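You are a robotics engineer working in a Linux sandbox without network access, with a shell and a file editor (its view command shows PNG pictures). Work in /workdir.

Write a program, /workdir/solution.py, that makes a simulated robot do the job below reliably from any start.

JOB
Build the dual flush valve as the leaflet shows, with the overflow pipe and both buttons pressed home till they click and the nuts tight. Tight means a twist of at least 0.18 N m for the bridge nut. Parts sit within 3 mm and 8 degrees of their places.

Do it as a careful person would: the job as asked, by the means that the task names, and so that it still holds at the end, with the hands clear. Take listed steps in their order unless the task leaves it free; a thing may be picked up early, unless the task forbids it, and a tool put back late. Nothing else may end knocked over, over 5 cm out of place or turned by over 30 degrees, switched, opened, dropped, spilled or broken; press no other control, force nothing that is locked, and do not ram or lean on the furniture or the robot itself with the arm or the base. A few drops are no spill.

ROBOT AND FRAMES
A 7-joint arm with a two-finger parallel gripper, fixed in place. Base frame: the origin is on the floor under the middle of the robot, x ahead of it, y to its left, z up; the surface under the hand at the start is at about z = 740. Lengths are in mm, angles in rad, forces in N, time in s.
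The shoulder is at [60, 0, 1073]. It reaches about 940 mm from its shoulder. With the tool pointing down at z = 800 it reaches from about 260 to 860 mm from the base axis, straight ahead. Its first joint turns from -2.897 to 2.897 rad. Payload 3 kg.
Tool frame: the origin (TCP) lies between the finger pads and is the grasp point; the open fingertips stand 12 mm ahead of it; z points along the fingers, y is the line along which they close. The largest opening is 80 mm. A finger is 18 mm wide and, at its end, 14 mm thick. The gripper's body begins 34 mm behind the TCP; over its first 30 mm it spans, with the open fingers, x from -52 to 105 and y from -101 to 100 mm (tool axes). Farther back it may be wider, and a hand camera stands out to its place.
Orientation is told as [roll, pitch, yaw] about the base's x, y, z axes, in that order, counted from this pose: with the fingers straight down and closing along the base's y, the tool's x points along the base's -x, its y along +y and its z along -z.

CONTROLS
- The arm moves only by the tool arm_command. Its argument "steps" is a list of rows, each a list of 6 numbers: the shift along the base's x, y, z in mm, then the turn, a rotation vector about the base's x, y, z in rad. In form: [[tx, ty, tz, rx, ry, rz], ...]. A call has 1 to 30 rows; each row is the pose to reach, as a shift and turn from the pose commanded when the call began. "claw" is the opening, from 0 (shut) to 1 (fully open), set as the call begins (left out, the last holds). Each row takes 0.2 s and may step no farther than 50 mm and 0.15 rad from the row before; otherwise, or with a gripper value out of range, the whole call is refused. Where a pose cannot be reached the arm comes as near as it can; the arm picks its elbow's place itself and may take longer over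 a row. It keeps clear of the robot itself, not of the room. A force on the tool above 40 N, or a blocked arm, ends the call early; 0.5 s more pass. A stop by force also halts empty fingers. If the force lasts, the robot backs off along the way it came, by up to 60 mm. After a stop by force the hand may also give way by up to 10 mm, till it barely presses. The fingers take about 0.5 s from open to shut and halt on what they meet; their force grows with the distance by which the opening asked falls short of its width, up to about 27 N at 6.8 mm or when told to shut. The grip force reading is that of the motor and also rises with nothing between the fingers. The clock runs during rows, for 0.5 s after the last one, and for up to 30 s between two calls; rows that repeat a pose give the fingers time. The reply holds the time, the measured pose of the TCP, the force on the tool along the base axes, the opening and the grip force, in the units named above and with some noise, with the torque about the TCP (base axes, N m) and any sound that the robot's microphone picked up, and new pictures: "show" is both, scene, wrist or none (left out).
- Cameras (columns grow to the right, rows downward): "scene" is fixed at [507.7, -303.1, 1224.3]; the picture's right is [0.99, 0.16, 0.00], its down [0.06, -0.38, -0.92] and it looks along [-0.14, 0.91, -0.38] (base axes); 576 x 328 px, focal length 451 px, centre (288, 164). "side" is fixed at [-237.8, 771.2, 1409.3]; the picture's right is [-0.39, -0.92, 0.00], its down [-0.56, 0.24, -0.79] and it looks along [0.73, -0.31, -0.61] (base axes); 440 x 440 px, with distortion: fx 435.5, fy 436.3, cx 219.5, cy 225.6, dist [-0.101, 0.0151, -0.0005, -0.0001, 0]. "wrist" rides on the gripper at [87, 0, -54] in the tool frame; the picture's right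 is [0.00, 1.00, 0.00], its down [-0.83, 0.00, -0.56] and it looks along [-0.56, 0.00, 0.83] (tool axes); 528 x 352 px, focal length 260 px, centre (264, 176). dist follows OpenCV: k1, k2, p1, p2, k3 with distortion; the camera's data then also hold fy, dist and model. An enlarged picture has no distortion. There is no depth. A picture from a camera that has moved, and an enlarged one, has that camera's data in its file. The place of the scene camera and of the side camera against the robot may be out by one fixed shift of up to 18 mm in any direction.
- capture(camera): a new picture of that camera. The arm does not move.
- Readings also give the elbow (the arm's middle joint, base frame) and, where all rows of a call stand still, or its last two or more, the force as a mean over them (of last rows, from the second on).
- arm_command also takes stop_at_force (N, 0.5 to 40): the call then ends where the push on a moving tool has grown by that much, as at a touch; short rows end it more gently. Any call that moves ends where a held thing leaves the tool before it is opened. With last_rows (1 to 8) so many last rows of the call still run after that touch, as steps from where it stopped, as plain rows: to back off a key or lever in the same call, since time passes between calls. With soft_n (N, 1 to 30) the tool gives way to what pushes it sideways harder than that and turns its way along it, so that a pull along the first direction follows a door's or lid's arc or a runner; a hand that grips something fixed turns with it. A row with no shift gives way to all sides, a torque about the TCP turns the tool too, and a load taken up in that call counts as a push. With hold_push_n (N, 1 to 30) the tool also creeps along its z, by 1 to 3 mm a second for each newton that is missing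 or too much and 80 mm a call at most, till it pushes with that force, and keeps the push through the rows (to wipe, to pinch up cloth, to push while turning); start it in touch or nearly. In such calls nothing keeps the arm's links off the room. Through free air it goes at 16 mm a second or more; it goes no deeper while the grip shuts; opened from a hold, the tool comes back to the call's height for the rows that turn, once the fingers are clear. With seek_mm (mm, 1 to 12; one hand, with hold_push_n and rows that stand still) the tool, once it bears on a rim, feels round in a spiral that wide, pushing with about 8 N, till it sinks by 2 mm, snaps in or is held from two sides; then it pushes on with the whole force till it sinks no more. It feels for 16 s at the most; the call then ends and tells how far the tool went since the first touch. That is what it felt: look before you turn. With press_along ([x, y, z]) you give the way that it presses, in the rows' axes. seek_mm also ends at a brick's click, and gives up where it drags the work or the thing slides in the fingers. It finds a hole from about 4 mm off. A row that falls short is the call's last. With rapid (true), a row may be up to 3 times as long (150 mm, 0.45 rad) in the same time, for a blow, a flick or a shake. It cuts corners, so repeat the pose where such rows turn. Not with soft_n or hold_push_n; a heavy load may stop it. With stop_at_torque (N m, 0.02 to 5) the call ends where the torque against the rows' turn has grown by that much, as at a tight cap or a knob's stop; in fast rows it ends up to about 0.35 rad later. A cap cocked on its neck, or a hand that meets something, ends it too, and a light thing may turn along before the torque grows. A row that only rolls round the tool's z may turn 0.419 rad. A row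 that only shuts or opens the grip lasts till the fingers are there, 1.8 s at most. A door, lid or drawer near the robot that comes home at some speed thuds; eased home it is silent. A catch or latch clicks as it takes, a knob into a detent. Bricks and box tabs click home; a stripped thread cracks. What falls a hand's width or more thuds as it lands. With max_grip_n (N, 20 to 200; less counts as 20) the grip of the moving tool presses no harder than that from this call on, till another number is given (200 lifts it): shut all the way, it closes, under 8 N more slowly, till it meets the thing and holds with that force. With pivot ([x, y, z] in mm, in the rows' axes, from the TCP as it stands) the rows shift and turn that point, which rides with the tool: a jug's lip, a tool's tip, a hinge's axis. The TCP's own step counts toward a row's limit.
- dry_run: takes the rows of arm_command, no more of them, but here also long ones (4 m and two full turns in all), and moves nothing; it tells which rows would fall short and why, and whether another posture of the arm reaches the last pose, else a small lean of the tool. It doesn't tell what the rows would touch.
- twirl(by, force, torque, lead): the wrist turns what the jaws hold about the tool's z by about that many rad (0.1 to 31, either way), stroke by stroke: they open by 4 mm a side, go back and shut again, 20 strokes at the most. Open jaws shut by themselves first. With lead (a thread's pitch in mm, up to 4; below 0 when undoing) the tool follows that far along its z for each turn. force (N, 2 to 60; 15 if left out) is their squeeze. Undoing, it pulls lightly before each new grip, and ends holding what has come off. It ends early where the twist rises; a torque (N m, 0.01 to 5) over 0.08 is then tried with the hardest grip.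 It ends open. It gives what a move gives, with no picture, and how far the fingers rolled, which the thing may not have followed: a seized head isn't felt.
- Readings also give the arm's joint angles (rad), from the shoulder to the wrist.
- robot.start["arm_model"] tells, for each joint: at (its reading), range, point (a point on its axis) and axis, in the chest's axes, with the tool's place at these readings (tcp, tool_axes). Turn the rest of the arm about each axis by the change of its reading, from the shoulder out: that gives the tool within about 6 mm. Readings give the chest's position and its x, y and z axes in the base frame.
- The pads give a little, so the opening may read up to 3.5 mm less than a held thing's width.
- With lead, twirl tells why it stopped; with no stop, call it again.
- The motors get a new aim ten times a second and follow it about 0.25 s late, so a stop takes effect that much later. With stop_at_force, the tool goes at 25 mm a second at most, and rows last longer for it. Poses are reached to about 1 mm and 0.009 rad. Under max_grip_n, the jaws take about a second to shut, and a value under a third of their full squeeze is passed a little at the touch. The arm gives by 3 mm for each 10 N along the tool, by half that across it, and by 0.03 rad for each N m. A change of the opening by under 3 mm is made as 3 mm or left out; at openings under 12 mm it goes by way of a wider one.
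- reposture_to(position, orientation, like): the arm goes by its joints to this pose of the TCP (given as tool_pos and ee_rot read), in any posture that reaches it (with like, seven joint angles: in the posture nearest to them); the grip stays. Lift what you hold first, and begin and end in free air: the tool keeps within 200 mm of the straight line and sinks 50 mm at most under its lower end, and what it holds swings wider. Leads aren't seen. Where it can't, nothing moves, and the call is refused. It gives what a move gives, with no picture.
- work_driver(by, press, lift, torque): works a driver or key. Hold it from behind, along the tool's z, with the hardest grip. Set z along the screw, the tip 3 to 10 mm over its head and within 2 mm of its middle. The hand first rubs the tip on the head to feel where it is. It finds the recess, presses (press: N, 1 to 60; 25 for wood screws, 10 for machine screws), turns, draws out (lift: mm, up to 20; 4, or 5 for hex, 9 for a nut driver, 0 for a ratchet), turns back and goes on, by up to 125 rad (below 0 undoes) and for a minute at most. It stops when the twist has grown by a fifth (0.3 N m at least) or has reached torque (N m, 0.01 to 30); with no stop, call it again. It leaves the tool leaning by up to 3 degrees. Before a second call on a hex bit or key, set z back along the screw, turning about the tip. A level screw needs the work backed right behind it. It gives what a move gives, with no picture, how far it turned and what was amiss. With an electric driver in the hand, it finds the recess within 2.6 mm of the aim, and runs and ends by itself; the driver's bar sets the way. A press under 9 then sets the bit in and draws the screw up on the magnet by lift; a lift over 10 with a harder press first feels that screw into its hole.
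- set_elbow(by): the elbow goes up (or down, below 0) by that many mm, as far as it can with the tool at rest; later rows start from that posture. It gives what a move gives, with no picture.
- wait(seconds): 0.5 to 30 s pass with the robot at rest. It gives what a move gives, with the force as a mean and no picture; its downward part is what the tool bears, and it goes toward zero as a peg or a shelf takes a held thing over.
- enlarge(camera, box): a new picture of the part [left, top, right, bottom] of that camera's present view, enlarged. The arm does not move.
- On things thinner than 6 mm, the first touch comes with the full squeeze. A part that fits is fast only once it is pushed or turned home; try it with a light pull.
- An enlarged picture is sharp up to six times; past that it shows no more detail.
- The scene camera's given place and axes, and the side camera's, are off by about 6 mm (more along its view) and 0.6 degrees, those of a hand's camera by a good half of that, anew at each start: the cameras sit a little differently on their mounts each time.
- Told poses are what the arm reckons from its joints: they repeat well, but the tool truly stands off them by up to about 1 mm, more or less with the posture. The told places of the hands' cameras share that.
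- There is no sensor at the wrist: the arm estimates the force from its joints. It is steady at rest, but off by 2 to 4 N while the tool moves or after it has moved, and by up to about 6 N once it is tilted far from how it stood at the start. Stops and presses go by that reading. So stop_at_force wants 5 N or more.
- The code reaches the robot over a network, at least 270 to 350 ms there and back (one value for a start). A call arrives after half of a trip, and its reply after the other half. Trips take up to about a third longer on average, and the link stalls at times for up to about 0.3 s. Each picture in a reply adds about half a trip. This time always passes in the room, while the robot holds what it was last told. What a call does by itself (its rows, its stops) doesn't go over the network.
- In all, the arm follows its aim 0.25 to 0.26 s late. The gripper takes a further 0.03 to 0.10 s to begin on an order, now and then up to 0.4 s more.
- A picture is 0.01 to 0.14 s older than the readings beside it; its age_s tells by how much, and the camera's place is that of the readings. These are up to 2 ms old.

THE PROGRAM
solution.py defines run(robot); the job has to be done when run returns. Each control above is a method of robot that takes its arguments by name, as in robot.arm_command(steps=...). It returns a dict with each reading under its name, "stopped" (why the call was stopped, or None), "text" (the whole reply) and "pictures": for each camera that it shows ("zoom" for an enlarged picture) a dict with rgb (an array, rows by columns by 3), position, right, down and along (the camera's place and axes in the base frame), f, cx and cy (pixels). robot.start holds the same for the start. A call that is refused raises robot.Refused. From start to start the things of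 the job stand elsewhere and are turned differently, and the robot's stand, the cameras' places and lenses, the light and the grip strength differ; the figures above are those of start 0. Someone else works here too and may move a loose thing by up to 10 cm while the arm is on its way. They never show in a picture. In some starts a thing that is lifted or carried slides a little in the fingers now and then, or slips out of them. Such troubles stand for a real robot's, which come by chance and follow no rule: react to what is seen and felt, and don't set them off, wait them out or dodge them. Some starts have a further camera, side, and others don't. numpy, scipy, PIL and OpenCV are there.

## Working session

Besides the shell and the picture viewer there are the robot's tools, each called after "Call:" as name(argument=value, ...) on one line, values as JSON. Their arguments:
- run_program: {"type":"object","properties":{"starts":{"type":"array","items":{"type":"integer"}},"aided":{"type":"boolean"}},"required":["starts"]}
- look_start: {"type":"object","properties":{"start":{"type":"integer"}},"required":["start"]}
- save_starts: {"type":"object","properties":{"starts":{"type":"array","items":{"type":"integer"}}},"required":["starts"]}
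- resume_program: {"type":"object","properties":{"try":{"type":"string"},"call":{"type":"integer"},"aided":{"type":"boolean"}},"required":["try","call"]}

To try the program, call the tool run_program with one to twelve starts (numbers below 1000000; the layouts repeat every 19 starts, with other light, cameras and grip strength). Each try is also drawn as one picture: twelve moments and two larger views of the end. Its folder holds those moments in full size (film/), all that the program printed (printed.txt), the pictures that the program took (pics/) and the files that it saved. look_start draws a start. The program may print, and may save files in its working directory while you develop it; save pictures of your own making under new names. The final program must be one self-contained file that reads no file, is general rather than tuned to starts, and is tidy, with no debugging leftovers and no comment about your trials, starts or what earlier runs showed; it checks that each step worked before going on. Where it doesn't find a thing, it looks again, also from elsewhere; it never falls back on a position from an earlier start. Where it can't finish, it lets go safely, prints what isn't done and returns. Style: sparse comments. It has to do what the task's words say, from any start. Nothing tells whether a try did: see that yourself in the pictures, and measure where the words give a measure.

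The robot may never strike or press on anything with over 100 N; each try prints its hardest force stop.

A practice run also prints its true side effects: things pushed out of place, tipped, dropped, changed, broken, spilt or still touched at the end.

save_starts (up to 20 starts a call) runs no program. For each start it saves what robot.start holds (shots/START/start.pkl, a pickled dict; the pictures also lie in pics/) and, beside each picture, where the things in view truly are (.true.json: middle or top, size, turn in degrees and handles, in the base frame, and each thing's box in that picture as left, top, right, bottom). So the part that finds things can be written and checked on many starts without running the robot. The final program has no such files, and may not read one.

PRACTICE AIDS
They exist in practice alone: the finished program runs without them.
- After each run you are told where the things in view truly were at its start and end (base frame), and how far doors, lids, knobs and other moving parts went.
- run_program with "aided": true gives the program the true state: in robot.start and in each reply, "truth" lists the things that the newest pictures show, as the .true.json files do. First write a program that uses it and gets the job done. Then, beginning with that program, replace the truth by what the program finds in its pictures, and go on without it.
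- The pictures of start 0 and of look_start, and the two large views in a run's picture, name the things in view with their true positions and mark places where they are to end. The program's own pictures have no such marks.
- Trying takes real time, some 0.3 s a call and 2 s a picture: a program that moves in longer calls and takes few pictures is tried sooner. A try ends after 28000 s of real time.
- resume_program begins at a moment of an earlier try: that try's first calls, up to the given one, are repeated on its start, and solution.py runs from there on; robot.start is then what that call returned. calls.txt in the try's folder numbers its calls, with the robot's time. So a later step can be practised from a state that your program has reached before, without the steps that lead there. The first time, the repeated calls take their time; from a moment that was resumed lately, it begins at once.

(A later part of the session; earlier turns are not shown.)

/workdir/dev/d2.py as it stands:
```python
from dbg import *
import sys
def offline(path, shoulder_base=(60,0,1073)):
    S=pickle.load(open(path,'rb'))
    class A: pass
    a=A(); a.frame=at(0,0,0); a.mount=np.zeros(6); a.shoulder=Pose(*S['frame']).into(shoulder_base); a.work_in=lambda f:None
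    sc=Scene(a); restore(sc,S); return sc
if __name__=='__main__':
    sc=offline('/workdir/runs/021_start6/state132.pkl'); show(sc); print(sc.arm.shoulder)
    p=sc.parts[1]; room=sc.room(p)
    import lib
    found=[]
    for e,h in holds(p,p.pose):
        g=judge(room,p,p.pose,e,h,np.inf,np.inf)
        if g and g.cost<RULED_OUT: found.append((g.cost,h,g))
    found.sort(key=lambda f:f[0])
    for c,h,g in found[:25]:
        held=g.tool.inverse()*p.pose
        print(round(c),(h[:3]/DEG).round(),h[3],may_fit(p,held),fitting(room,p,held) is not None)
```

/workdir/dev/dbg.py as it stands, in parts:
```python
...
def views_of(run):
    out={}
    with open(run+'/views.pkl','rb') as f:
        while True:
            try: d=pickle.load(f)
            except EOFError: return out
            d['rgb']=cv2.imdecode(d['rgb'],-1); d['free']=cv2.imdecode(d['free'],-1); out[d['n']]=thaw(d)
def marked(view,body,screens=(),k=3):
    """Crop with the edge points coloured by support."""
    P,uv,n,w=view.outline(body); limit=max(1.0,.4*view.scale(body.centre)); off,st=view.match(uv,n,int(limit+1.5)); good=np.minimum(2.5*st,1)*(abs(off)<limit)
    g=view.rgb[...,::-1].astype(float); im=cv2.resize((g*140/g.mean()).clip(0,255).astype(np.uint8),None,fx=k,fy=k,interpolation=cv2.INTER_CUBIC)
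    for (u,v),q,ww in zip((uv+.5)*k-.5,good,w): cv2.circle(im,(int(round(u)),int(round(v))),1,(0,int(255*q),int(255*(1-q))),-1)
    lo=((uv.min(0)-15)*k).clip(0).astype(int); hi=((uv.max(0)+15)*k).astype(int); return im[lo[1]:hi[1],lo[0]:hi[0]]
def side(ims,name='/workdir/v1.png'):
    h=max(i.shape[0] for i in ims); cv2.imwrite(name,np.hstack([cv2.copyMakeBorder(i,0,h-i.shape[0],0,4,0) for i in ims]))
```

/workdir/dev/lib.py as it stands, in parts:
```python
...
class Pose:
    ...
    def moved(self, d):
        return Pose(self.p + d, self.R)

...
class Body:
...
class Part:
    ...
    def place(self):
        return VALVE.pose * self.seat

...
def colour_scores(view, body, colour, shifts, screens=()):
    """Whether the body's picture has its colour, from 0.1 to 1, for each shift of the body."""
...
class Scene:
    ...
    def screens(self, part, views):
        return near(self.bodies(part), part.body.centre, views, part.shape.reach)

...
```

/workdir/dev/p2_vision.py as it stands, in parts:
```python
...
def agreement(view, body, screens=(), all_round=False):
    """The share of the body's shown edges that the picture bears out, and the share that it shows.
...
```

```bash
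cd /workdir/dev; cat > t1.py <<'E'
from d2 import *
run='/workdir/runs/035_start400'
sc=offline(run+'/state308.pkl'); V=views_of(run)
ns=[n for n in V if 308<n<=325]; print(ns)
p=sc.parts[1]; print(p.lift,p.fitted,p.tip,p.seat.p)
ims=[]
for n in ns[:4]:
    v=V[n]
    ims.append(marked(v,Body(p.shape,p.place.moved(Z*46)),k=1))
side(ims)
for lift in (31,44,45,46,47):
    b=Body(p.shape,p.place.moved(Z*lift))
    vs=[V[n] for n in ns]
    s=sc.screens(p,vs)
    print(lift,[np.round(agreement(v,b,s,all_round=True),2) for v in vs],[round(colour_scores(v,b,p.colour,np.zeros((1,3)),s)[0],2) for v in vs])
side([V[n].rgb[...,::-1] for n in ns[:3]],'/workdir/v2.png')
E
python t1.py; cat p2_vision.py
```

```text
[311, 312, 315, 316, 319, 320, 322, 323]
0.0 True 100.0 [ 0.  0. 35.]
31 [array([0.24, 1.  ]), array([0.27, 1.  ]), array([0.17, 1.  ]), array([0.19, 1.  ]), array([0.24, 1.  ]), array([0.17, 1.  ]), array([0.29, 1.  ]), array([0.17, 1.  ])] [np.float64(1.0), np.float64(1.0), np.float64(1.0), np.float64(1.0), np.float64(1.0), np.float64(1.0), np.float64(1.0), np.float64(1.0)]
44 [array([0.68, 1.  ]), array([0.74, 0.92]), array([0.46, 1.  ]), array([0.33, 0.92]), array([0.48, 1.  ]), array([0.37, 0.92]), array([0.41, 1.  ]), array([0.4 , 0.92])] [np.float64(1.0), np.float64(1.0), np.float64(1.0), np.float64(1.0), np.float64(1.0), np.float64(1.0), np.float64(1.0), np.float64(1.0)]
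45 [array([0.51, 1.  ]), array([0.54, 0.91]), array([0.35, 1.  ]), array([0.28, 0.91]), array([0.38, 1.  ]), array([0.37, 0.89]), array([0.56, 1.  ]), array([0.43, 0.91])] [np.float64(1.0), np.float64(1.0), np.float64(1.0), np.float64(1.0), np.float64(1.0), np.float64(1.0), np.float64(1.0), np.float64(1.0)]
46 [array([0.31, 1.  ]), array([0.31, 0.88]), array([0.28, 1.  ]), array([0.27, 0.89]), array([0.25, 1.  ]), array([0.31, 0.88]), array([0.48, 1.  ]), array([0.44, 0.89])] [np.float64(1.0), np.float64(1.0), np.float64(1.0), np.float64(1.0), np.float64(1.0), np.float64(1.0), np.float64(1.0), np.float64(1.0)]
47 [array([0.39, 1.  ]), array([0.35, 0.85]), array([0.29, 1.  ]), array([0.23, 0.86]), array([0.34, 1.  ]), array([0.28, 0.85]), array([0.36, 1.  ]), array([0.36, 0.86])] [np.float64(1.0), np.float64(1.0), np.float64(1.0), np.float64(1.0), np.float64(1.0), np.float64(1.0), np.float64(1.0), np.float64(1.0)]


# ---------------------------------------------------------------- vision

BINS = 8
CAMERA_PLAY = vec(4, 4, 4, 0.006, 0.006, 0.006)


class View:
    """A picture of the hand camera in a frame; mount is the estimated error of the camera's told place."""

    def __init__(self, picture, frame, mount, blind=()):
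        self.rgb = picture["rgb"]
        self.size = np.array(self.rgb.shape[1::-1])
        self.f = picture["f"]
        self.c = vec(picture["cx"], picture["cy"]) - 0.5
        u, _, vt = np.linalg.svd(np.array([picture[k] for k in ("right", "down", "along")]))
        self.told = frame.into(picture["position"]), u @ vt @ frame.R
        self.set_mount(mount)
        self.free = np.ones(self.rgb.shape[:2], np.uint8)
        for corners in blind:
            cv2.fillConvexPoly(self.free, cv2.convexHull(self.pixel(corners).astype(np.int32)), 0)
        self.cache = {}

    def set_mount(self, mount):
        self.eye = self.told[0] + mount[:3] @ self.told[1]
        self.axes = turn(mount[3:]).T @ self.told[1]

    def pixel(self, P):
        q = (P - self.eye) @ self.axes.T
        return self.f * q[..., :2] / np.maximum(q[..., 2:], 1) + self.c

    def on_plane(self, uv, z):
        ray = np.append((uv - self.c) / self.f, 1) @ self.axes
        return self.eye + ray * (z - self.eye[2]) / min(ray[2], -1e-3)

    def scale(self, P):
        return self.f / max((P - self.eye) @ self.axes[2], 1)

    def shows(self, P, margin=2):
        uv = self.pixel(P)
        ok = ((uv > margin) & (uv < self.size - 1 - margin)).all(-1)
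        j, i = np.clip(uv, 0, self.size - 1).astype(int).T
        return ok & (self.free[i, j] > 0)

    def outline(self, body):
        P, T, weight = body.edges(self.eye)
        uv = self.pixel(P)
        t = self.pixel(P + 0.1 * T) - uv
        t /= np.linalg.norm(t, axis=1)[:, None] + 1e-9
        return P, uv, np.c_[-t[:, 1], t[:, 0]], weight

    def slopes(self, shrink=1.0):
        image = self.rgb.astype(np.float32)
        if shrink > 1:
            image = cv2.resize(image, None, fx=1 / shrink, fy=1 / shrink, interpolation=cv2.INTER_AREA)
        image = cv2.GaussianBlur(image, (0, 0), 0.9 if shrink < 1.5 else 0.7)
        return cv2.Sobel(image, -1, 1, 0) / 8, cv2.Sobel(image, -1, 0, 1) / 8

    def responses(self, shrink):
        """For each direction, how near each pixel is to an edge that faces that way, from 0 to 255."""
        if ("responses", shrink) not in self.cache:
            gx, gy = self.slopes(shrink)
            xx, yy, xy = (gx * gx).sum(2), (gy * gy).sum(2), (gx * gy).sum(2)
            way = 0.5 * np.arctan2(2 * xy, xx - yy)
            size = np.sqrt(np.hypot(xx - yy, 2 * xy))
            v, u = np.indices(size.shape, np.float32)
            du, dv = np.cos(way), np.sin(way)
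            sides = [cv2.remap(size, u + k * du, v + k * dv, cv2.INTER_LINEAR,
                               borderMode=cv2.BORDER_REPLICATE) for k in (-1, 1, -3, 3)]
            crest = (size >= sides[0]) & (size >= sides[1])
            sharp = (size - 0.8 * np.minimum(sides[2], sides[3]) - 2 * np.median(size)).clip(0)
            strength = crest * sharp / (sharp + 3)
            maps = []
            for k in range(BINS):
                m = (strength * np.cos(way - k * np.pi / BINS) ** 8).astype(np.float32)
                near = cv2.dilate(m, np.ones((3, 3)))
                maps.append(packed(np.maximum.reduce([m, 0.8 * near, 0.35 * cv2.dilate(near, np.ones((3, 3)))])))
            self.cache["responses", shrink] = np.array(maps)
        return self.cache["responses", shrink]

    def match(self, uv, normals, span):
        """Offsets along the normals to the likeliest edges, and their strengths."""
        s = np.arange(-span - 1, span + 2)
        xy = (uv[:, None] + s[:, None] * normals[:, None]).astype(np.float32)
        if "slopes" not in self.cache:
            self.cache["slopes"] = [np.rint(128 * g).astype(np.int16) for g in self.slopes()]
        gx, gy = (cv2.remap(g, xy[..., 0], xy[..., 1], cv2.INTER_LINEAR) / 128 for g in self.cache["slopes"])
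        nx, ny = normals[:, None, :1], normals[:, None, 1:]
        across = np.linalg.norm(gx * nx + gy * ny, axis=2)
        along = np.linalg.norm(gy * nx - gx * ny, axis=2)
        m = across[:, 1:-1]
        peak = (m >= across[:, :-2]) & (m >= across[:, 2:]) & (m > 2.5 * along[:, 1:-1]) & (m > 2.5)
        merit = peak * m / (m + 10) * np.exp(-0.5 * (s[1:-1] / (0.6 * span)) ** 2)
        i, k = np.arange(len(uv)), merit.argmax(1)
        a, b, c = across[i, k], across[i, k + 1], across[i, k + 2]
        offset = s[k + 1] + np.clip(0.5 * (a - c) / np.minimum(a - 2 * b + c, -1e-3), -0.5, 0.5)
        return offset, (merit[i, k] > 0) * b / (b + 8)


def packed(shares):
    return np.rint(255 * shares).astype(np.uint8)


def gather(maps, layer, uv, shifts):
    """The maps' values at each point under each shift; 0 outside."""
    h, w = maps.shape[1:]
    uv, shifts = np.rint(uv).astype(np.int32), np.rint(shifts).astype(np.int32)
    u, v = uv[:, 0] + shifts[:, :1], uv[:, 1] + shifts[:, 1:]
    inside = (u >= 0) & (u < w) & (v >= 0) & (v < h)
    return maps.take(layer * (h * w) + v * w + u, mode="clip") * inside


def unhidden(view, P, screens):
    ok = view.shows(P)
    for screen in screens:
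        if ok.any():
            ok[ok] = ~screen.hides(P[ok], view.eye)
    return ok


def edge_scores(view, body, shifts, tolerance, screens=None):
    """How well the body's edges lie on the picture's, for each shift of the body."""
    centre = body.centre
    shrink = 2 ** max(0.0, round(2 * np.log2(tolerance * view.scale(centre))) / 2)
    P, uv, normals, weight = view.outline(body)
    if screens is not None:
        weight = weight * unhidden(view, P, screens)
    layer = np.rint(np.arctan2(normals[:, 1], normals[:, 0]) * BINS / np.pi).astype(np.int32) % BINS
    moves = view.pixel(centre + shifts) - view.pixel(centre)
    values = gather(view.responses(shrink), layer, (uv + 0.5) / shrink - 0.5, moves / shrink)
    return values @ (weight / (weight.sum() + 2) / 255).astype(np.float32)


def refine(views, body, play, spans=(1.5, 1.0, 0.7, 0.5), screens=(), mount=None, guesses=None):
    """Draws the body onto the pictures' edges. play: rows of the shifts and turns that it may make
    (one sigma each). With mount, that is fitted too. guesses: where each view shows the body."""
    n = len(play)
    sigma = np.r_[np.ones(n), CAMERA_PLAY if mount is not None else []]
    x = np.r_[np.zeros(n), mount if mount is not None else []]
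    start = body

    def apply():
        move = x[:n] @ play
        if mount is not None:
            for view in views:
                view.set_mount(x[n:])
        return Body(start.shape, start.pose.turned(move[3:], start.centre).moved(move[:3]))

    for span in spans:
        terms = []
        for k, view in enumerate(views):
            P, uv, normals, weight = view.outline(body)
            ok = unhidden(view, P, screens)
            if ok.sum() < 5:
                continue
            P, uv, normals, weight = P[ok], uv[ok], normals[ok], weight[ok]
            pixels = max(2, round(span * view.scale(body.centre)))
            if guesses is not None:
                offset = normals @ (guesses[k] - view.pixel(body.centre))
            else:
                offset, strength = view.match(uv, normals, pixels)
                weight = weight * strength
            terms.append((view, body.pose.into(P), uv + offset[:, None] * normals, normals, weight, pixels / 4))
        for _ in range(4):
            H, g = np.diag(sigma ** -2), -x / sigma ** 2
            for view, local, target, normals, weight, soft in terms:
                P = body.pose.out(local)
                q = (P - view.eye) @ view.axes.T
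                error = ((target - view.pixel(P)) * normals).sum(1)
                a = np.c_[normals, -(normals * q[:, :2]).sum(1) / q[:, 2]] * view.f / q[:, 2:]
                pull = a @ view.axes
                J = np.c_[pull, np.cross(P - body.centre, pull)] @ play.T
                if mount is not None:
                    J = np.c_[J, -a, -np.cross(q, a)]
                w = weight / (1 + (error / soft) ** 2) / (4 * soft ** 2)
                H, g = H + J.T @ (J * w[:, None]), g + J.T @ (w * error)
            x = x + np.linalg.solve(H, g)
            body = apply()
    if mount is not None:
        mount[:] = x[n:]
    return body


def play(shift=(0, 0, 0), tilt=0.0, yaw=0.0):
    rows = np.diag(np.r_[shift, tilt, tilt, yaw])
    return rows[rows.any(1)]


def agreement(view, body, screens=(), all_round=False):
    """The share of the body's shown edges that the picture bears out, and the share that it shows.
    With all_round, edges that all run one way count for little."""
    P, uv, normals, weight = view.outline(body)
    ok = unhidden(view, P, screens)
    if ok.sum() < 5:
        return 0.0, 0.0
    normals, shown = normals[ok], weight[ok]
    limit = max(1.0, 0.4 * view.scale(body.centre))
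    offset, strength = view.match(uv[ok], normals, int(limit + 1.5))
    good = shown * np.minimum(2.5 * strength, 1) * (abs(offset) < limit)
    share = good.sum() / shown.sum()
    if all_round:
        borne, whole = (abs(np.linalg.det(normals.T * w @ normals)) for w in (good, shown))
        share = min(share, 1.1 * np.sqrt(borne / (whole + 1e-6)))
    return float(share), float(shown.sum() / weight.sum())


def find_stand(view, height):
    """The stand's rough pose: its dark base and white seat propose places, its edges decide."""
    cell, half = 2.5, 36
    t = np.arange(-240, 240) * cell
    P = view.on_plane(view.size * vec(0.5, 0.35), height + BASE_TOP) + t[None, :, None] * X + t[:, None, None] * Y
    uv = view.pixel(P).astype(np.float32)
    grey = cv2.remap(cv2.cvtColor(view.rgb, cv2.COLOR_RGB2GRAY), uv[..., 0], uv[..., 1], cv2.INTER_LINEAR)
    Q = grid(half * cell, cell, Y, X).reshape(2 * half + 1, 2 * half + 1, 3)
    proposals = []
    for yaw in np.arange(0, 180, 5) * DEG:
        x, y, _ = np.moveaxis(Q @ turn(Z * yaw), -1, 0)
        pattern = np.where((abs(x) < 80) & (abs(y) < 60), 60, 150)
        pattern[(np.hypot(x, y) < 34) | (np.hypot(abs(x) - POST_X, y) < 11)] = 210
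        likeness = cv2.matchTemplate(grey, pattern.astype(np.uint8), cv2.TM_CCOEFF_NORMED)
        for _ in range(2):
            _, score, _, (j, i) = cv2.minMaxLoc(likeness)
            proposals.append((score, P[i + half, j + half] - Z * BASE_TOP, yaw))
            cv2.circle(likeness, (j, i), half, 0, -1)
    best = 0.0, None
    shifts = grid(14, 2)
    for _, p, yaw in sorted(proposals, key=lambda c: -c[0])[:12]:
        for flip in (0, np.pi):
            stand = Body(WHOLE_STAND, Pose(p, turn(Z * (yaw + flip))))
            scores = edge_scores(view, stand, shifts, 2.5)
            if scores.max() > best[0]:
                best = scores.max(), stand.pose.moved(shifts[scores.argmax()])
    return best


def calibrate(views, jig, mount):
    """Fits the stand and the camera's mount together; returns the stand's pose and the agreement."""
    stand = Body(STAND, jig)
    free = play((10, 10, 6), yaw=0.1)
    for half, step in ((20, 2.0), (6, 1.0)):
        guesses = []
        for view in views:
            shifts = grid(half, step, *view.axes[:2])
            best = shifts[edge_scores(view, stand, shifts, step).argmax()]
            guesses.append(view.pixel(stand.centre + best))
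        stand = refine(views, stand, free, (8,), mount=mount, guesses=guesses)
        stand = refine(views, stand, free, (3, 2, 1.2), mount=mount)
    stand = refine(views, stand, free, (1, 0.7, 0.7), mount=mount)
    return stand.pose, min(agreement(view, stand)[0] for view in views)


TILES = (0, 0, 264, 176), (264, 0, 528, 176), (0, 110, 264, 286), (264, 110, 528, 286)


def stitched(whole, tiles):
    """One picture from the doubled tiles, each brought to the exposure of the whole."""
    rgb = np.zeros((2 * TILES[-1][3], 2 * TILES[-1][2], 3), np.uint8)
    for (left, top, right, bottom), tile in zip(TILES, tiles):
        gain = whole["rgb"][top:bottom, left:right].mean((0, 1)) / tile["rgb"].mean((0, 1))
        rgb[2 * top:2 * bottom, 2 * left:2 * right] = (tile["rgb"] * gain).clip(0, 255)
    return dict(tiles[0], rgb=rgb)
```

View /workdir/v2.png

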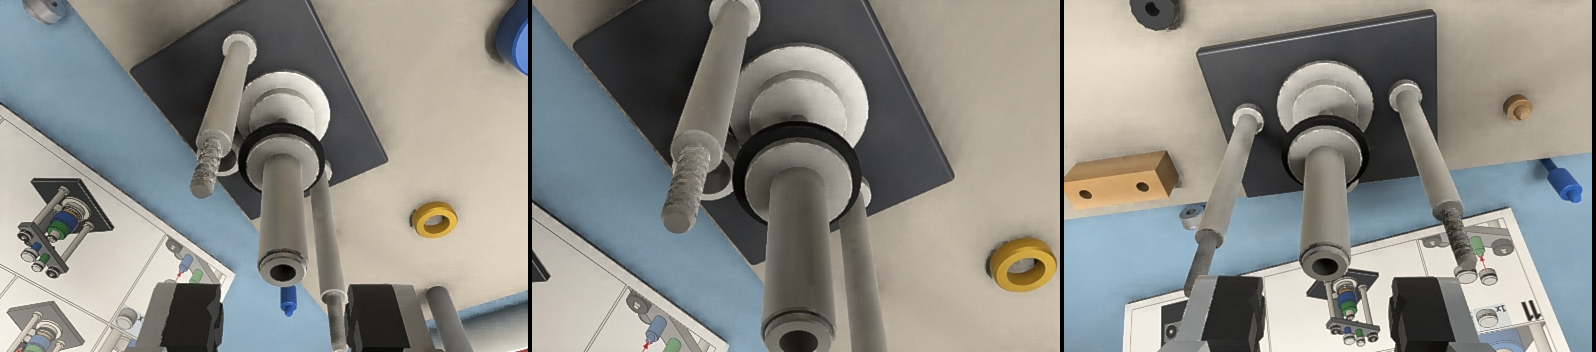

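```bash
cd /workdir/dev; cat p4_arm.py
```

```text
# ---------------------------------------------------------------- the arm

DOWNWARD = np.diag([-1.0, 1, -1])
LENS = vec(87, 0, -54)
LENS_AXES = np.array([[0, 1, 0], [-0.8274, 0, -0.5617], [-0.5617, 0, 0.8274]])
UPPER_ARM, FOREARM, WRIST_OFFSET, HAND_LENGTH = 326.6, 392.8, 88.0, 207.0
SHOULDER_KINK, ELBOW_KINK = 0.2554, 0.2116
EASY, RULED_OUT = 55.0, 1000.0
YIELD, MOST_PUSH = 0.28, 36.0


def bearing(v):
    return float(np.arctan2(v[1], v[0]))


def hand_attitude(yaw, lean=0.0, towards=0.0):
    """Fingers down and turned by yaw, then leant so that they point a little towards that bearing."""
    return turn(lean * heading(towards - np.pi / 2)) @ turn(Z * yaw) @ DOWNWARD


def posture(tool, shoulder):
    """The joint angles with the elbow straight up, the wrist's distance and place, and the forearm's direction."""
    z = tool.axis
    d = tool.p - HAND_LENGTH * z - shoulder
    forearm = unit(unit(level(d)) - 0.6 * Z)
    for _ in range(8):
        across = unit(forearm - (forearm @ z) * z)
        wrist = d - WRIST_OFFSET * across
        out, stretch = unit(level(wrist)), norm(wrist)
        span, rise = min(max(stretch, 150), UPPER_ARM + FOREARM - 0.5), np.arcsin(wrist[2] / stretch)
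        slope = rise - np.arccos((FOREARM ** 2 + span ** 2 - UPPER_ARM ** 2) / (2 * FOREARM * span)) - ELBOW_KINK
        last, forearm = forearm, np.cos(slope) * out + np.sin(slope) * Z
        if last @ forearm > 0.99999:
            break
    upper = rise + np.arccos((UPPER_ARM ** 2 + span ** 2 - FOREARM ** 2) / (2 * UPPER_ARM * span))
    side, bend = np.cross(Z, out), np.cross(forearm, z)
    q2 = np.pi / 2 - upper - SHOULDER_KINK
    q7 = np.arctan2(across @ tool.R[:, 1], -across @ tool.R[:, 0])
    q = vec(bearing(out), q2, 0, np.pi / 2 - slope - q2, np.arctan2(np.cross(side, bend) @ forearm, side @ bend),
            angle(forearm, z), q7 - 2 * np.pi * (q7 > 2.36))
    return q, stretch, shoulder + wrist, forearm


def barrier(excess):
    """A cost that rules a thing out once the excess is above 0, yet shows the way back."""
    return RULED_OUT + 30 * excess if excess > 0 else 0.0


def strain(tool, shoulder):
    """How awkward the pose is for the arm."""
    q, stretch, _, _ = posture(tool, shoulder)
    lens_radius = norm(level(tool.out(LENS) - shoulder))
    wrist = min(max(0.15 - q[5], abs(q[4]) - 1.2), max(0.35 - q[5], abs(q[4]) - 1.9))
    excess = max((stretch - 712) / 3, (310 - lens_radius) / 5, 20 * max(q[3] - 2.85, wrist, abs(q[6] + 0.8) - 2.7))
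    return (2 * abs(q[6] + 0.5) + 5 * abs(q[4]) + 30 * max(0, 0.4 - q[5]) + 0.1 * max(0, 380 - lens_radius)
            + 0.3 * max(0, stretch - 680) + 10 * max(0, stretch - 705) + barrier(excess))


def course(a, b, shoulder, stride=45.0, twist=0.13):
    """Poses from a to b, round the shoulder and within the range of the last joint."""
    def coordinates(pose):
        tilt, d = swing(-Z, pose.axis), pose.p - shoulder
        yaw = bearing((turn(-tilt) @ pose.R @ DOWNWARD)[:, 0])
        return np.r_[norm(level(d)), bearing(d), d[2], tilt, (yaw - bearing(d) + 2.36) % (2 * np.pi)]

    start, change = coordinates(a), coordinates(b) - coordinates(a)
    length = norm(change[:3] * [1, start[0] + max(0, change[0]), 1])
    n = int(np.ceil(max(length / stride, (norm(change[3:6]) + abs(change[6] + change[1])) / twist, 1)))
    poses = []
    for c in start + change * np.arange(1, n + 1)[:, None] / n:
        R = turn(c[3:6]) @ turn(Z * (c[6] + c[1] - 2.36)) @ DOWNWARD
        poses.append(Pose(shoulder + c[0] * heading(c[1]) + c[2] * Z, R))
    return poses


class Arm:
    """The robot in a frame of our choice. aim is the pose last commanded, tool the pose measured."""

    def __init__(self, robot):
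        self.robot, self.frame, self.mount = robot, at(0, 0, 0), np.zeros(6)
        self.shoulder = vec(*robot.start["chest position"]) + robot.start["arm_model"]["point"][0]
        self.white = np.full(3, np.nan)
        self.clicks, self.shut = 0, False
        self.note(robot.start)

    def work_in(self, frame):
        back = frame.inverse()
        self.frame = self.frame * frame
        self.shoulder, self.aim, self.tool = back.out(self.shoulder), back * self.aim, back * self.tool

    def note(self, reply, aim=None):
        self.reply, self.width = reply, reply["width"]
        R = Rotation.from_euler("xyz", reply["ee_rot"]).as_matrix() @ DOWNWARD
        self.tool = self.frame.inverse() * Pose(vec(*reply["tool_pos"]), R)
        self.force = vec(*reply["contact_force"]) @ self.frame.R
        self.clicks += any(sound in str(reply.get("heard")) for sound in ("snap", "click"))
        self.aim = self.tool
        if aim is not None and not reply.get("stopped"):
            shift, twist = self.tool.p - aim.p, turn_of(self.tool.R @ aim.R.T)
            if norm(self.force) > 5:
                self.aim = aim
            elif norm(shift) < 2 and norm(twist) < 0.02:
                self.aim = aim.turned(0.4 * twist, aim.p).moved(0.4 * shift)
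        return reply

    def rows(self, poses):
        return [list(self.frame.R @ (pose.p - self.aim.p)) + list(self.frame.R @ turn_of(pose.R @ self.aim.R.T))
                for pose in poses]

    def move(self, goal, stride=45.0, twist=0.13, **options):
        """Returns why the move was stopped, or None."""
        poses = course(self.aim, goal, self.shoulder, stride, twist)
        for k in range(0, len(poses), 30):
            leg = poses[k:k + 30]
            if self.note(self.robot.arm_command(steps=self.rows(leg), **options), leg[-1])["stopped"]:
                break
        return self.reply["stopped"]

    def creep(self, goal, force=12, stride=4.0):
        """A slow move that ends at a touch."""
        return self.move(goal, stride, 0.04, stop_at_force=force)

    def reach(self, goal):
        """A slow move that is put right if it ends off the mark."""
        for _ in range(3):
            if self.creep(goal) or norm(level(self.tool.p - goal.p)) < 0.4:
                break

    def push(self, goal, force, stride=3.0, till_click=False):
        """Goes down to the goal step by step, giving way sideways where it meets resistance.
        Returns whether it got there (or heard the click) with no more than that force."""
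        line, rest, clicks = goal.p.copy(), self.force[2], self.clicks
        inward = unit(level(self.shoulder - goal.p))
        for _ in range(60):
            lag = max(0.0, self.tool.p[2] - self.aim.p[2])
            if lag > 1.5:
                line[:2] = self.tool.p[:2]
            safe = max(0.6, YIELD * (MOST_PUSH - self.force[2] + rest))
            line[2] = self.aim.p[2] - min(stride, safe, self.tool.p[2] - goal.p[2] + 0.3)
            # Under an upward force the arm also yields outward.
            self.move(Pose(line + 0.25 * max(0.0, lag - 1) * inward, goal.R))
            if self.tool.p[2] < goal.p[2] + 0.6 or till_click and self.clicks > clicks:
                return True
            if self.reply["stopped"] or self.force[2] - rest > force:
                break
        return False

    def seek(self, force):
        """Feels round for the way in, and follows it down."""
        self.note(self.robot.arm_command(steps=[[0] * 6] * 3, hold_push_n=force, seek_mm=3,
                                         press_along=list(self.frame.R @ -Z)))

    def unload(self):
        if norm(self.tool.p - self.aim.p) > 1.5:
            self.move(self.tool)

    def grip(self, width):
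        self.shut = width == 0
        self.note(self.robot.arm_command(steps=[[0] * 6] * 2, claw=min(width / 80, 1)), self.aim)

    def pause(self):
        self.note(self.robot.wait(seconds=1), self.aim)

    def twirl(self, by, torque):
        """Returns whether the twist rose to that torque."""
        self.shut = False
        reply = self.note(self.robot.twirl(by=by, force=15, torque=torque, lead=float(np.copysign(2, by))))
        return "rose to the torque" in str(reply["stopped"])

    def straighten(self):
        """Brings the elbow back on top if it has wandered; wants free air."""
        q = posture(self.tool, self.shoulder)[0]
        q[0] += bearing(self.frame.R[:, 0])
        if np.abs(q - self.reply["joint angles"]).max() > 0.5:
            with suppress(self.robot.Refused):
                self.note(self.robot.reposture_to(position=list(self.reply["tool_pos"]),
                                                  orientation=list(self.reply["ee_rot"]), like=list(q)))

    def view(self, picture):
        view = View(picture, self.frame, self.mount, [self.tool.out(box.corners) for box in fingers(self.width)])
        view.white = self.white
        return view

    def enlarged(self, box):
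        return self.robot.enlarge(camera="wrist", box=[int(edge) for edge in box])["pictures"]["zoom"]

    def look(self, point=None, radius=None):
        """The hand camera's whole view, or that of a ball round the point."""
        if point is None:
            return self.view(self.enlarged((0, 0, 528, 352)))
        q = turn(self.mount[3:]).T @ (LENS_AXES @ (self.tool.into(point) - LENS) - self.mount[:3])
        half = vec(3, 2) * np.clip(round(130 * radius / q[2]), 15, 88)
        middle = np.clip(np.round(260 * q[:2] / q[2]) + [264, 176], half, [528, 352] - half)
        view = self.view(self.enlarged(np.r_[middle - half, middle + half]))
        view.white = self.white * [1, 1, np.nan]
        return view

    def panorama(self):
        return self.view(stitched(self.enlarged((0, 0, 528, 352)), [self.enlarged(box) for box in TILES]))


def facing(point, R, distance):
    """The tool's pose with the point in the middle of the hand camera's view."""
    return Pose(point - R @ (LENS + distance * LENS_AXES[2]), R)
```

```bash
cd /workdir/dev; cat p5_plan.py
```

```text
# ---------------------------------------------------------------- planning

HAND = [Box((-25, 25), (-102, 102), (-64, -34)), Box((-32, 32), (-102, 102), (-100, -64)),
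        Box((-53, -25), (-20, 20), (-88, -35)), Box((68, 106), (-15, 15), (-78, -35)),
        Box((25, 76), (-9, 9), (-96, -56)), Box((-46, 46), (-46, 46), (-230, -100)),
        Box((-36, 36), (-102, 102), (-170, -100))]
HAND_SKIN = np.vstack([box.skin(14) for box in HAND[:4]])
PALM, ARM_RADIUS = 34.0, 62.0
# Room left for whatever stands beside the board.
KEEP_OUT = np.vstack([Box((side * x, side * 480), (-210, 150), (z - 1, z)).skin(12)
                      for side in (1, -1) for x, z in ((348, 42), (392, 72))])
FIXTURE = np.vstack([BLOCK.skin(4), PEG.skin(4)])
STAND_SKIN = np.vstack([piece.skin(4) for piece in WHOLE_STAND.pieces])
LEAFLET_SKIN = LEAFLET.pieces[0].skin(8)
STANDOFF, HOVER, ABOVE_PARTS = 50.0, 22.0, 120.0
DIRECT, REGRASP, ONE_REGRASP, TWO_REGRASPS = 0, 50, 85, 185
SPOTS = np.array([(x, y, 0.0) for x in range(-280, 281, 20) for y in range(-150, 51, 20)])


@cache
def finger_skin(width):
    return np.vstack([box.skin(4) for box in fingers(width)[::3]] + [box.corners for box in fingers(width)])


@cache
def hand_bounds(width):
    boxes = fingers(width)[:3] + HAND
    return np.array([[box.lo, box.hi] for box in boxes], np.float32).transpose(1, 2, 0)[..., None]


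def height(P):
    return float((P[:, 2] - floor(P)).min())


def nearest(P, point):
    """The level distance of the nearest of the points."""
    return np.hypot(*(P - point)[:, :2].T).min(initial=np.inf)


class Room:
    """What the hand must keep clear of."""

    def __init__(self, shoulder, *clouds):
        self.shoulder, self.points = shoulder, np.vstack(clouds)
        self.columns = np.ascontiguousarray(self.points.T, np.float32)
        self.known_holds = {}

    def gap(self, tool, width, load=None, most=12.0):
        """The least distance of the hand and of what it holds from the room, up to most."""
        P = tool.R.T.astype(np.float32) @ (self.columns - tool.p[:, None].astype(np.float32))
        gap = most
        if load is not None:
            close = np.abs(P - load.centre[:, None].astype(np.float32)).max(0) < load.shape.reach + most
            gap = load.distance(P[:, close].T).min(initial=gap)
        x, y, z = P[0], np.abs(P[1], out=P[1]), P[2]
        body = (z < most - PALM) & (y < 102 + most) & ((abs(x) < 53 + most) | (abs(x - 53) < 53 + most) & (y < 30))
        P = P[:, body | (z < 12 + most) & (abs(x) < 11 + most) & (y < width / 2 + 26 + most)]
        lo, hi = hand_bounds(round(width))
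        d = np.maximum(lo - P[:, None], P[:, None] - hi)
        return float((np.sqrt((np.maximum(d, 0) ** 2).sum(0)) + np.minimum(d.max(0), 0)).min(initial=gap))

    def arm_gap(self, tool):
        _, _, wrist, forearm = posture(tool, self.shoulder)
        # The forearm holds the wrist from one side.
        fork = wrist + 75 * unit(np.cross(forearm, tool.axis))
        balls = np.float32([tool.p - HAND_LENGTH * tool.axis, wrist, (wrist + fork) / 2, fork, fork - 80 * forearm])
        return min(((self.columns - p[:, None]) ** 2).sum(0).min() for p in balls) ** 0.5 - ARM_RADIUS

    def cost(self, poses, width, least=1.8, enough=np.inf):
        """How tight and how awkward these poses are; the reckoning ends early at enough."""
        cost = strain(poses[0], self.shoulder) + 0.5 * angle(poses[0].axis, -Z) / DEG
        gap = min(8.0, height(poses[0].out(HAND_SKIN)) - 0.5)

        def total():
            return cost + 90 / max(gap, least) + barrier(least - gap)

        for pose in poses:
            if total() >= enough:
                return total()
            gap = self.gap(pose, width, most=gap)
        far = strain(poses[-1], self.shoulder)
        return total() + (far if far > RULED_OUT else 0) + barrier(-self.arm_gap(poses[0]) / 3)

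    def admits(self, part, held):
        """Whether the part can go to its place as it is held, with room to spare."""
        if not may_fit(part, held):
            return False
        key = part, *np.round(held.axis * 25), *np.round(held.p / 3)
        if key not in self.known_holds:
            self.known_holds[key] = next(fittings(self, part, held, 2.5), None) is not None
        return self.known_holds[key]

    def backed_out(self, pose, width, load):
        """The pose, drawn back from under anything that overhangs the hand or its load."""
        def clearance(foot, heights=range(30, 200, 6)):
            return min(self.gap(foot.moved(Z * z), width, load, 8) for z in heights) // 2

        if clearance(pose) >= 4:
            return pose
        feet = (pose.moved(-back * level(pose.axis)) for back in range(10, 121, 10))
        return max([pose, *takewhile(lambda foot: clearance(foot, (0, 10, 20)) > 0, feet)], key=clearance)

    def route(self, start, goal, width, load=None):
        """The corners of the lowest free way up, across and down, or None."""
        feet = [self.backed_out(pose, width, load) for pose in (start, goal)]
        for lift in range(0, 300, 15):
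            z = max(start.p[2], goal.p[2]) + lift
            a, b = (pose.moved(Z * (z - pose.p[2])) for pose in feet)
            way = course(a, b, self.shoulder, 14, 0.1)
            margin = 14 if lift else max(6, min(self.gap(pose, width, load, 15) for pose in (start, goal)) - 1)
            if all(self.gap(pose, width, load, margin) >= margin and height(pose.out(HAND_SKIN)) > 20
                   and self.arm_gap(pose) > 10 for pose in way[::5] + way):
                return [feet[0], a, b, feet[1], goal]
        return None


@dataclass
class Grasp:
    tool: Pose
    girth: float
    width: float
    direct: bool
    cost: float

    @property
    def before(self):
        return self.tool.moved(-STANDOFF * self.tool.axis)


# A hold is told by: spin about the part's axis, pitch against it, skew, height on the part,
# shift across and between the pads, and the spare opening. A pitch of None takes the part by its ends.
HOLD_PLAY = vec(4 * DEG, 3 * DEG, 3 * DEG, 2, 1.2, 0.7, 1)


def holds(part, pose):
    low, high = part.band
    spins = np.arange(0, 360, 10) * DEG + bearing(pose.R[2]) if part.shape.round else (0, np.pi)
    heights = [part.grip - 1.5, *np.arange(max((low + high) / 2, high - 24), low + 2, -max(8, (high - low) / 4))]
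    for size in range(0, 181, 5):
        for pitch, z, spin in product({size, -size}, heights if size else [part.grip - 3], spins):
            yield False, vec(spin, pitch * DEG, 0, z, 0, 0, 14)
    if part.shape is ROD:
        for spin, pitch in product(spins, (0, np.pi)):
            yield True, vec(spin, pitch, 0, part.shape.middle[2], 0, 0, 14)


def judge(room, part, pose, by_ends, hold, enough, most):
    """The grasp for that hold, with the cost of taking it and of what is then left to do."""
    spin, pitch, skew, z, across, between, spare = hold
    R = pose.R @ turn(Z * spin) @ DOWNWARD @ turn(Y * pitch if not by_ends else X * np.pi / 2 * np.cos(pitch))
    R = R @ turn(Z * skew)
    roll, girth = abs(R[2, 1]), part.shape.hi[2] if by_ends else part.girth
    if R[2, 2] > -0.6 or roll > 0.42 or abs(skew) > 9 * DEG or not 5 <= spare <= 14:
        return None
    centre = pose.out(part.shape.middle if by_ends else Z * z)
    width = girth + round(spare)
    tool = Pose(centre + R @ vec(across, between, -3), R)
    cost = 20 * roll + 2 * abs(skew) / DEG + 3 * abs(between) + abs(across) + 0.1 * max(0, part.grip - z)
    fits = may_fit(part, tool.inverse() * pose)
    cost += 1.2 * angle(tool.axis, -pose.axis) / DEG if fits and part.shape is not ROD else 0
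    left = DIRECT if fits else REGRASP
    if left > most or cost + left + 16 + 0.5 * angle(tool.axis, -Z) / DEG >= enough:
        return None
    tool = tool.moved(Z * max(0.0, 1.9 - min(height(tool.out(finger_skin(w))) for w in (width, girth))))
    left = effort(room, part, tool.inverse() * pose, girth)
    if left > most:
        return None
    line = centre + grid(2, 1, R[:, 0], R[:, 2])[::3] if by_ends else pose.out(np.outer(np.arange(*part.band) + 0.5, Z))
    x, _, z = tool.into(line).T
    covered = ((abs(x) < 7) & (z > -5) & (z < 10.5)).sum()
    own = Room(room.shoulder, pose.out(part.shape.points)).gap(tool, width, most=6)
    cost += left + 60 / np.clip(covered, 1, 12) + 12 / max(own, 1)
    cost += barrier((2 if part.shape is SEAL else 5) - covered) + barrier(1.2 - own)
    way = [tool.moved(d) for d in (0 * Z, 15 * Z, 35 * Z, -20 * tool.axis, -STANDOFF * tool.axis)]
    return Grasp(tool, girth, width, left == DIRECT, cost + room.cost(way, width, enough=enough - cost))


def best_grasp(room, part, pose, most, patient):
    """The best grasp of the part with no more than that effort left after it, or None."""
    found = []
    for by_ends, hold in holds(part, pose):
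        best = found[0][0].cost if found else np.inf
        grasp = judge(room, part, pose, by_ends, hold, best if best < EASY else np.inf, most)
        if grasp is not None:
            found = sorted(found + [(grasp, by_ends, hold)], key=lambda f: f[0].cost)[:12]
    chance = np.random.default_rng(0)

    def improved(grasp, by_ends, hold, steps):
        for size in np.linspace(1.5, 0.2, steps):
            trial = hold + size * HOLD_PLAY * chance.normal(size=7) * (chance.random(7) < 0.5)
            trial[0] = trial[0] if part.shape.round else hold[0]
            trial[6] = min(trial[6], 14) if grasp.cost < RULED_OUT else chance.uniform(5, 14)
            better = judge(room, part, pose, by_ends, trial, grasp.cost, most)
            if better is not None and better.cost < grasp.cost:
                grasp, hold = better, trial
        return grasp, by_ends, hold

    for steps, enough in ((150, EASY), (1000, RULED_OUT))[:1 + patient]:
        if found and found[0][0].cost >= enough:
            found = sorted((improved(*f, steps) for f in found), key=lambda f: f[0].cost)
    return found[0][0] if found and found[0][0].cost < RULED_OUT else None


def plan(room, part, pose):
    """The best grasp of the part, or None. Those that leave less to do are sought first."""
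    grasps = []
    for patient, most in product((False, True), (DIRECT, ONE_REGRASP, TWO_REGRASPS)):
        if all(grasp.cost > most and not patient for grasp in grasps):
            grasps += filter(None, [best_grasp(room, part, pose, most, patient)])
    return min(grasps, key=lambda grasp: grasp.cost, default=None)


def squared(part, held, girth):
    """The part's pose in the tool's frame once the pads have turned it square and centred it."""
    if part.shape.round:
        normal = unit(Y - held.axis[1] * held.axis) if girth == part.girth else held.axis
    else:
        normal = held.R[:, 1]
    held = held.turned(swing(normal * np.sign(normal[1]), Y), 0 * Z)
    return held.moved(-Y * held.out(part.shape.middle)[1])


def may_fit(part, held, slack=0.0):
    """Whether the part is held straight enough for its place; held is its pose in the tool's frame."""
    return angle(held.axis, -Z) < slack + DEG * {ROD: 52, PIPE: 11, BRIDGE: 11}.get(part.shape, 16)


def fittings(room, part, held, least):
    """Ever better poses in which to let the part go at its place."""
    best = RULED_OUT
    for spin in np.arange(0, 360, 6 if part.shape.round else 180) * DEG:
        tool = part.place * at(0, 0, 0, spin) * held.inverse()
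        if not part.seat.p[:2].any():
            # The stem stays clear of the palm. Collars drop the rest of the way; the tube drives the seal home.
            tip = tool.into(VALVE.pose.out(Z * part.tip))[2] - 11 * np.sin(angle(tool.axis, -Z))
            tool = tool.moved(Z * max(0, (16 if part.shape is SEAL else 4) - PALM - tip) / -tool.axis[2])
        rise = part.tip + HOVER - (tool * held).p[2]
        cost = room.cost([tool.moved(Z * z) for z in np.linspace(0, rise, 5)], part.girth + 8, least, best)
        if cost < best:
            best = cost
            yield tool


def fitting(room, part, held):
    """The best pose in which to let the part go at its place, or None."""
    return [None, *fittings(room, part, held, 1.2)][-1] if may_fit(part, held, 4 * DEG) else None


def from_above(room, point, width):
    """The best pose with the fingers straight down at the point."""
    poses = [Pose(point, hand_attitude(yaw)) for yaw in np.arange(0, 360, 10) * DEG]
    return min(poses, key=lambda pose: room.cost([pose.moved(Z * z) for z in (0, 20, 40)], width, 1.2))


def release(part, held, girth, lying, leeway=1.0):
    """How to hold the tool over level ground so that the part, let go, comes to rest upright or lying.
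    Returns the tool's pose and a cost for what the part has left to turn and fall, or None."""
    radius, length = part.shape.hi[1:]
    slack = {NUT: 24, TUBE: 13, PIPE: 6, ROD: 1}.get(part.shape, 32) * DEG
    slack = leeway * (min(20 * DEG, 0.7 * np.arctan2(length / 2, radius)) if lying else slack)
    most_drop = 15 * leeway if lying and length < 16 else 0
    axis = DOWNWARD @ held.axis
    fault = swing(axis, unit(level(axis)) if lying else Z)
    ways = []
    for left in np.arange(max(0, norm(fault) - 48 * DEG), min(slack, norm(fault)) + 1e-6, 3 * DEG):
        R = turn(fault - unit(fault) * left) @ DOWNWARD
        load = Body(part.shape, Pose(0 * Z, R) * held)
        tool = Pose(-Z * load.points[:, 2].min() - level(load.centre), R)
        clearance = min(tool.out(finger_skin(girth + 8))[:, 2].min(), tool.out(HAND_SKIN)[:, 2].min() - 3)
        if clearance > 4 - 3 * leeway:
            return tool, left / DEG
        if 3 - clearance < most_drop:
            ways.append((tool.moved(Z * (3 - clearance)), left / DEG + 2 * (3 - clearance)))
    return min(ways, key=lambda way: way[1], default=None)


def effort(room, part, held, girth):
    """What is still to do with the part held so, in the units of Room.cost."""
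    if room.admits(part, held):
        return DIRECT
    upright = part.shape is not ROD and release(part, held, girth, False)
    if upright:
        return REGRASP + upright[1]
    lying = part.shape.round and part.shape is not SEAL and release(part, held, girth, True)
    if lying:
        return ONE_REGRASP if part.shape is ROD else TWO_REGRASPS - 50 + lying[1]
    return np.inf


def open_spots(room, radius):
    """Places on the board with the most room round them, in easy reach."""
    things = room.points[room.points[:, 2] > 2]
    free = np.array([nearest(things, spot) for spot in SPOTS])
    merit = np.minimum(free, 110) - 0.3 * abs(np.hypot(*(SPOTS - room.shoulder)[:, :2].T) - 590)
    spots = []
    for k in np.argsort(-merit):
        if free[k] > radius + 15 and all(norm(SPOTS[k] - spot) > 70 for spot in spots):
            spots.append(SPOTS[k])
    return spots[:6]


def setting_down(room, part, held, girth, aside=False):
    """The tool's pose for setting the part down so that it can be taken better, and where it will rest."""
    for lying in (False, True) if part.shape is not ROD or aside else (True,):
        way = release(part, held, girth, lying) or release(part, held, girth, lying, 1.25)
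        if way is None:
            continue
        poses = [at(*spot, yaw) * way[0] for spot in open_spots(room, part.shape.reach)
                 for yaw in np.arange(0, 360, 30) * DEG]
        costs = [room.cost([pose, pose.moved(Z * 40)], girth + 8, 1.0) + 0.2 * k for k, pose in enumerate(poses)]
        best, found = (np.inf, None), 0
        for k in np.argsort(costs)[:20]:
            if costs[k] > RULED_OUT or found > 3 * lying:
                break
            load = poses[k] * held
            # A lying tube is propped up by its flange.
            axis = unit(level(load.axis)) - 0.13 * Z * (part.shape is TUBE) if lying else Z
            R = turn(swing(load.axis, axis)) @ load.R
            rest = centred(part.shape, resting(part.shape, R, load.out(part.shape.middle)[None])[0], R).pose
            grasp = best_grasp(room, part, rest, ONE_REGRASP if lying and part.shape is not ROD else DIRECT, False)
            if grasp is not None:
                found += 1
                best = min(best, (grasp.cost + costs[k], (poses[k], rest)), key=lambda option: option[0])
        if found:
            return best[1]
    return None


# A stroke of the shut fingertips pushes a part from the side or drags it by its top.
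# It is told by its bearing and length, its offset from the part's middle, and the hand's attitude.
STROKE_LIMITS = vec(-np.pi, 20, -0.4, -np.pi, 0, -np.pi), vec(np.pi, 130, 0.4, np.pi, 62 * DEG, np.pi)
STROKE_PLAY = vec(8 * DEG, 8, 0.1, 6 * DEG, 4 * DEG, 10 * DEG)


def crowding(room, point):
    """The cost of a part's lying at the point."""
    z = room.points[:, 2]
    low, tall = (nearest(room.points[z > level_z], point) for level_z in (floor(point) + 2, 45))
    return max(0, 70 - low) + 2 * max(0, 80 - tall) + 2 * max(0, nearest(SPOTS, point) - 15)


def pushing(room, body, R, d, offset, steps):
    """The tool's poses for a push, and a cost that rules it out if the fingers can't get behind the body."""
    own, tips = Room(room.shoulder, body.points), finger_skin(0)
    tool = Pose(body.centre + offset * np.cross(Z, d) - 8 * R[:, 2], R)
    for back in np.arange(8, body.shape.reach + 30, 4):
        start = tool.moved(-back * d)
        if own.gap(start.moved(Z * (2 - height(start.out(tips)))), 0, most=3) >= 3:
            break
    start = start.moved(Z * (2 - min(height(start.out(tips) + step) for step in steps)))
    gap = min(own.gap(start.moved(-s * start.axis), 0) for s in (0, 8, 20, STANDOFF))
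    poses = [start] + [start.moved(step + 4 * d) for step in steps[1:]]
    return poses, barrier(own.gap(start.moved(10 * d), 0) + 2) + barrier(2 - gap)


def dragging(body, R, d, offset, steps):
    """The tool's poses for a drag, and a cost that rules it out if the ground isn't level.
    What stands on its edge is dragged crosswise, so that it falls flat."""
    tips = finger_skin(0) @ R.T
    toe = tips[tips[:, 2] < tips[:, 2].min() + 1].mean(0)
    top = level(body.centre + 0.3 * offset * d) + Z * body.points[:, 2].max()
    askew = norm(level(body.pose.axis)) - abs(d @ body.pose.axis)
    return [Pose(top - toe + step, R) for step in steps], 40 + 500 * askew + barrier(np.ptp(floor(top + steps)))


def judge_stroke(room, body, drag, stroke, enough):
    """The cost of that stroke, and the tool's poses along it."""
    way, length, offset, *attitude = stroke
    d, R, reach = heading(way), hand_attitude(*attitude), body.shape.reach
    steps = np.outer(np.linspace(0, length, int(length / 12) + 2), d)
    end = body.centre + steps[-1]
    cost = crowding(room, end) + 30 * abs(offset) + (0 if drag else 20 * abs(np.sin(2 * (way - attitude[0]))))
    cost += barrier(10 * abs(R[2, 1]) - 4.2) + barrier(nearest(SPOTS, end) - max(nearest(SPOTS, body.centre), 30))
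    if cost >= enough:
        return np.inf, None
    things = room.points[(room.points[:, 2] > 2) & (np.abs(room.points - body.centre).max(1) < reach + length)]
    gaps = [body.distance(things - step).min(initial=1) for step in steps]
    cost += barrier(gaps[0] - min(gaps) - 1)
    if cost >= enough:
        return np.inf, None
    poses, more = (dragging(body, R, d, offset * reach, steps) if drag else
                   pushing(room, body, R, d, offset * reach, steps))
    in_and_out = [pose.moved(-s * pose.axis) for pose in (poses[0], poses[-1]) for s in (20, STANDOFF)]
    return cost + more + room.cost(poses + in_and_out, 0, 1.5, enough - cost - more), poses


def best_stroke(room, body, drag):
    """The cost of the best stroke that brings the body toward the open, and the tool's poses along it."""
    chance, found = np.random.default_rng(0), []
    for stroke in chance.uniform(*STROKE_LIMITS, (3000, 6)):
        cost, poses = judge_stroke(room, body, drag, stroke, found[-1][0] if len(found) == 10 else np.inf)
        found = sorted(found + [(cost, poses, stroke)], key=lambda f: f[0])[:10]
    for size, k in product(np.linspace(1.5, 0.2, 200), range(10)):
        stroke = found[k][2] + size * STROKE_PLAY * chance.normal(size=6) * (chance.random(6) < 0.5)
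        stroke[[1, 2, 4]] = stroke.clip(*STROKE_LIMITS)[[1, 2, 4]]
        found[k] = min(found[k], (*judge_stroke(room, body, drag, stroke, found[k][0]), stroke), key=lambda f: f[0])
    return min(found, key=lambda f: f[0])[:2]
```

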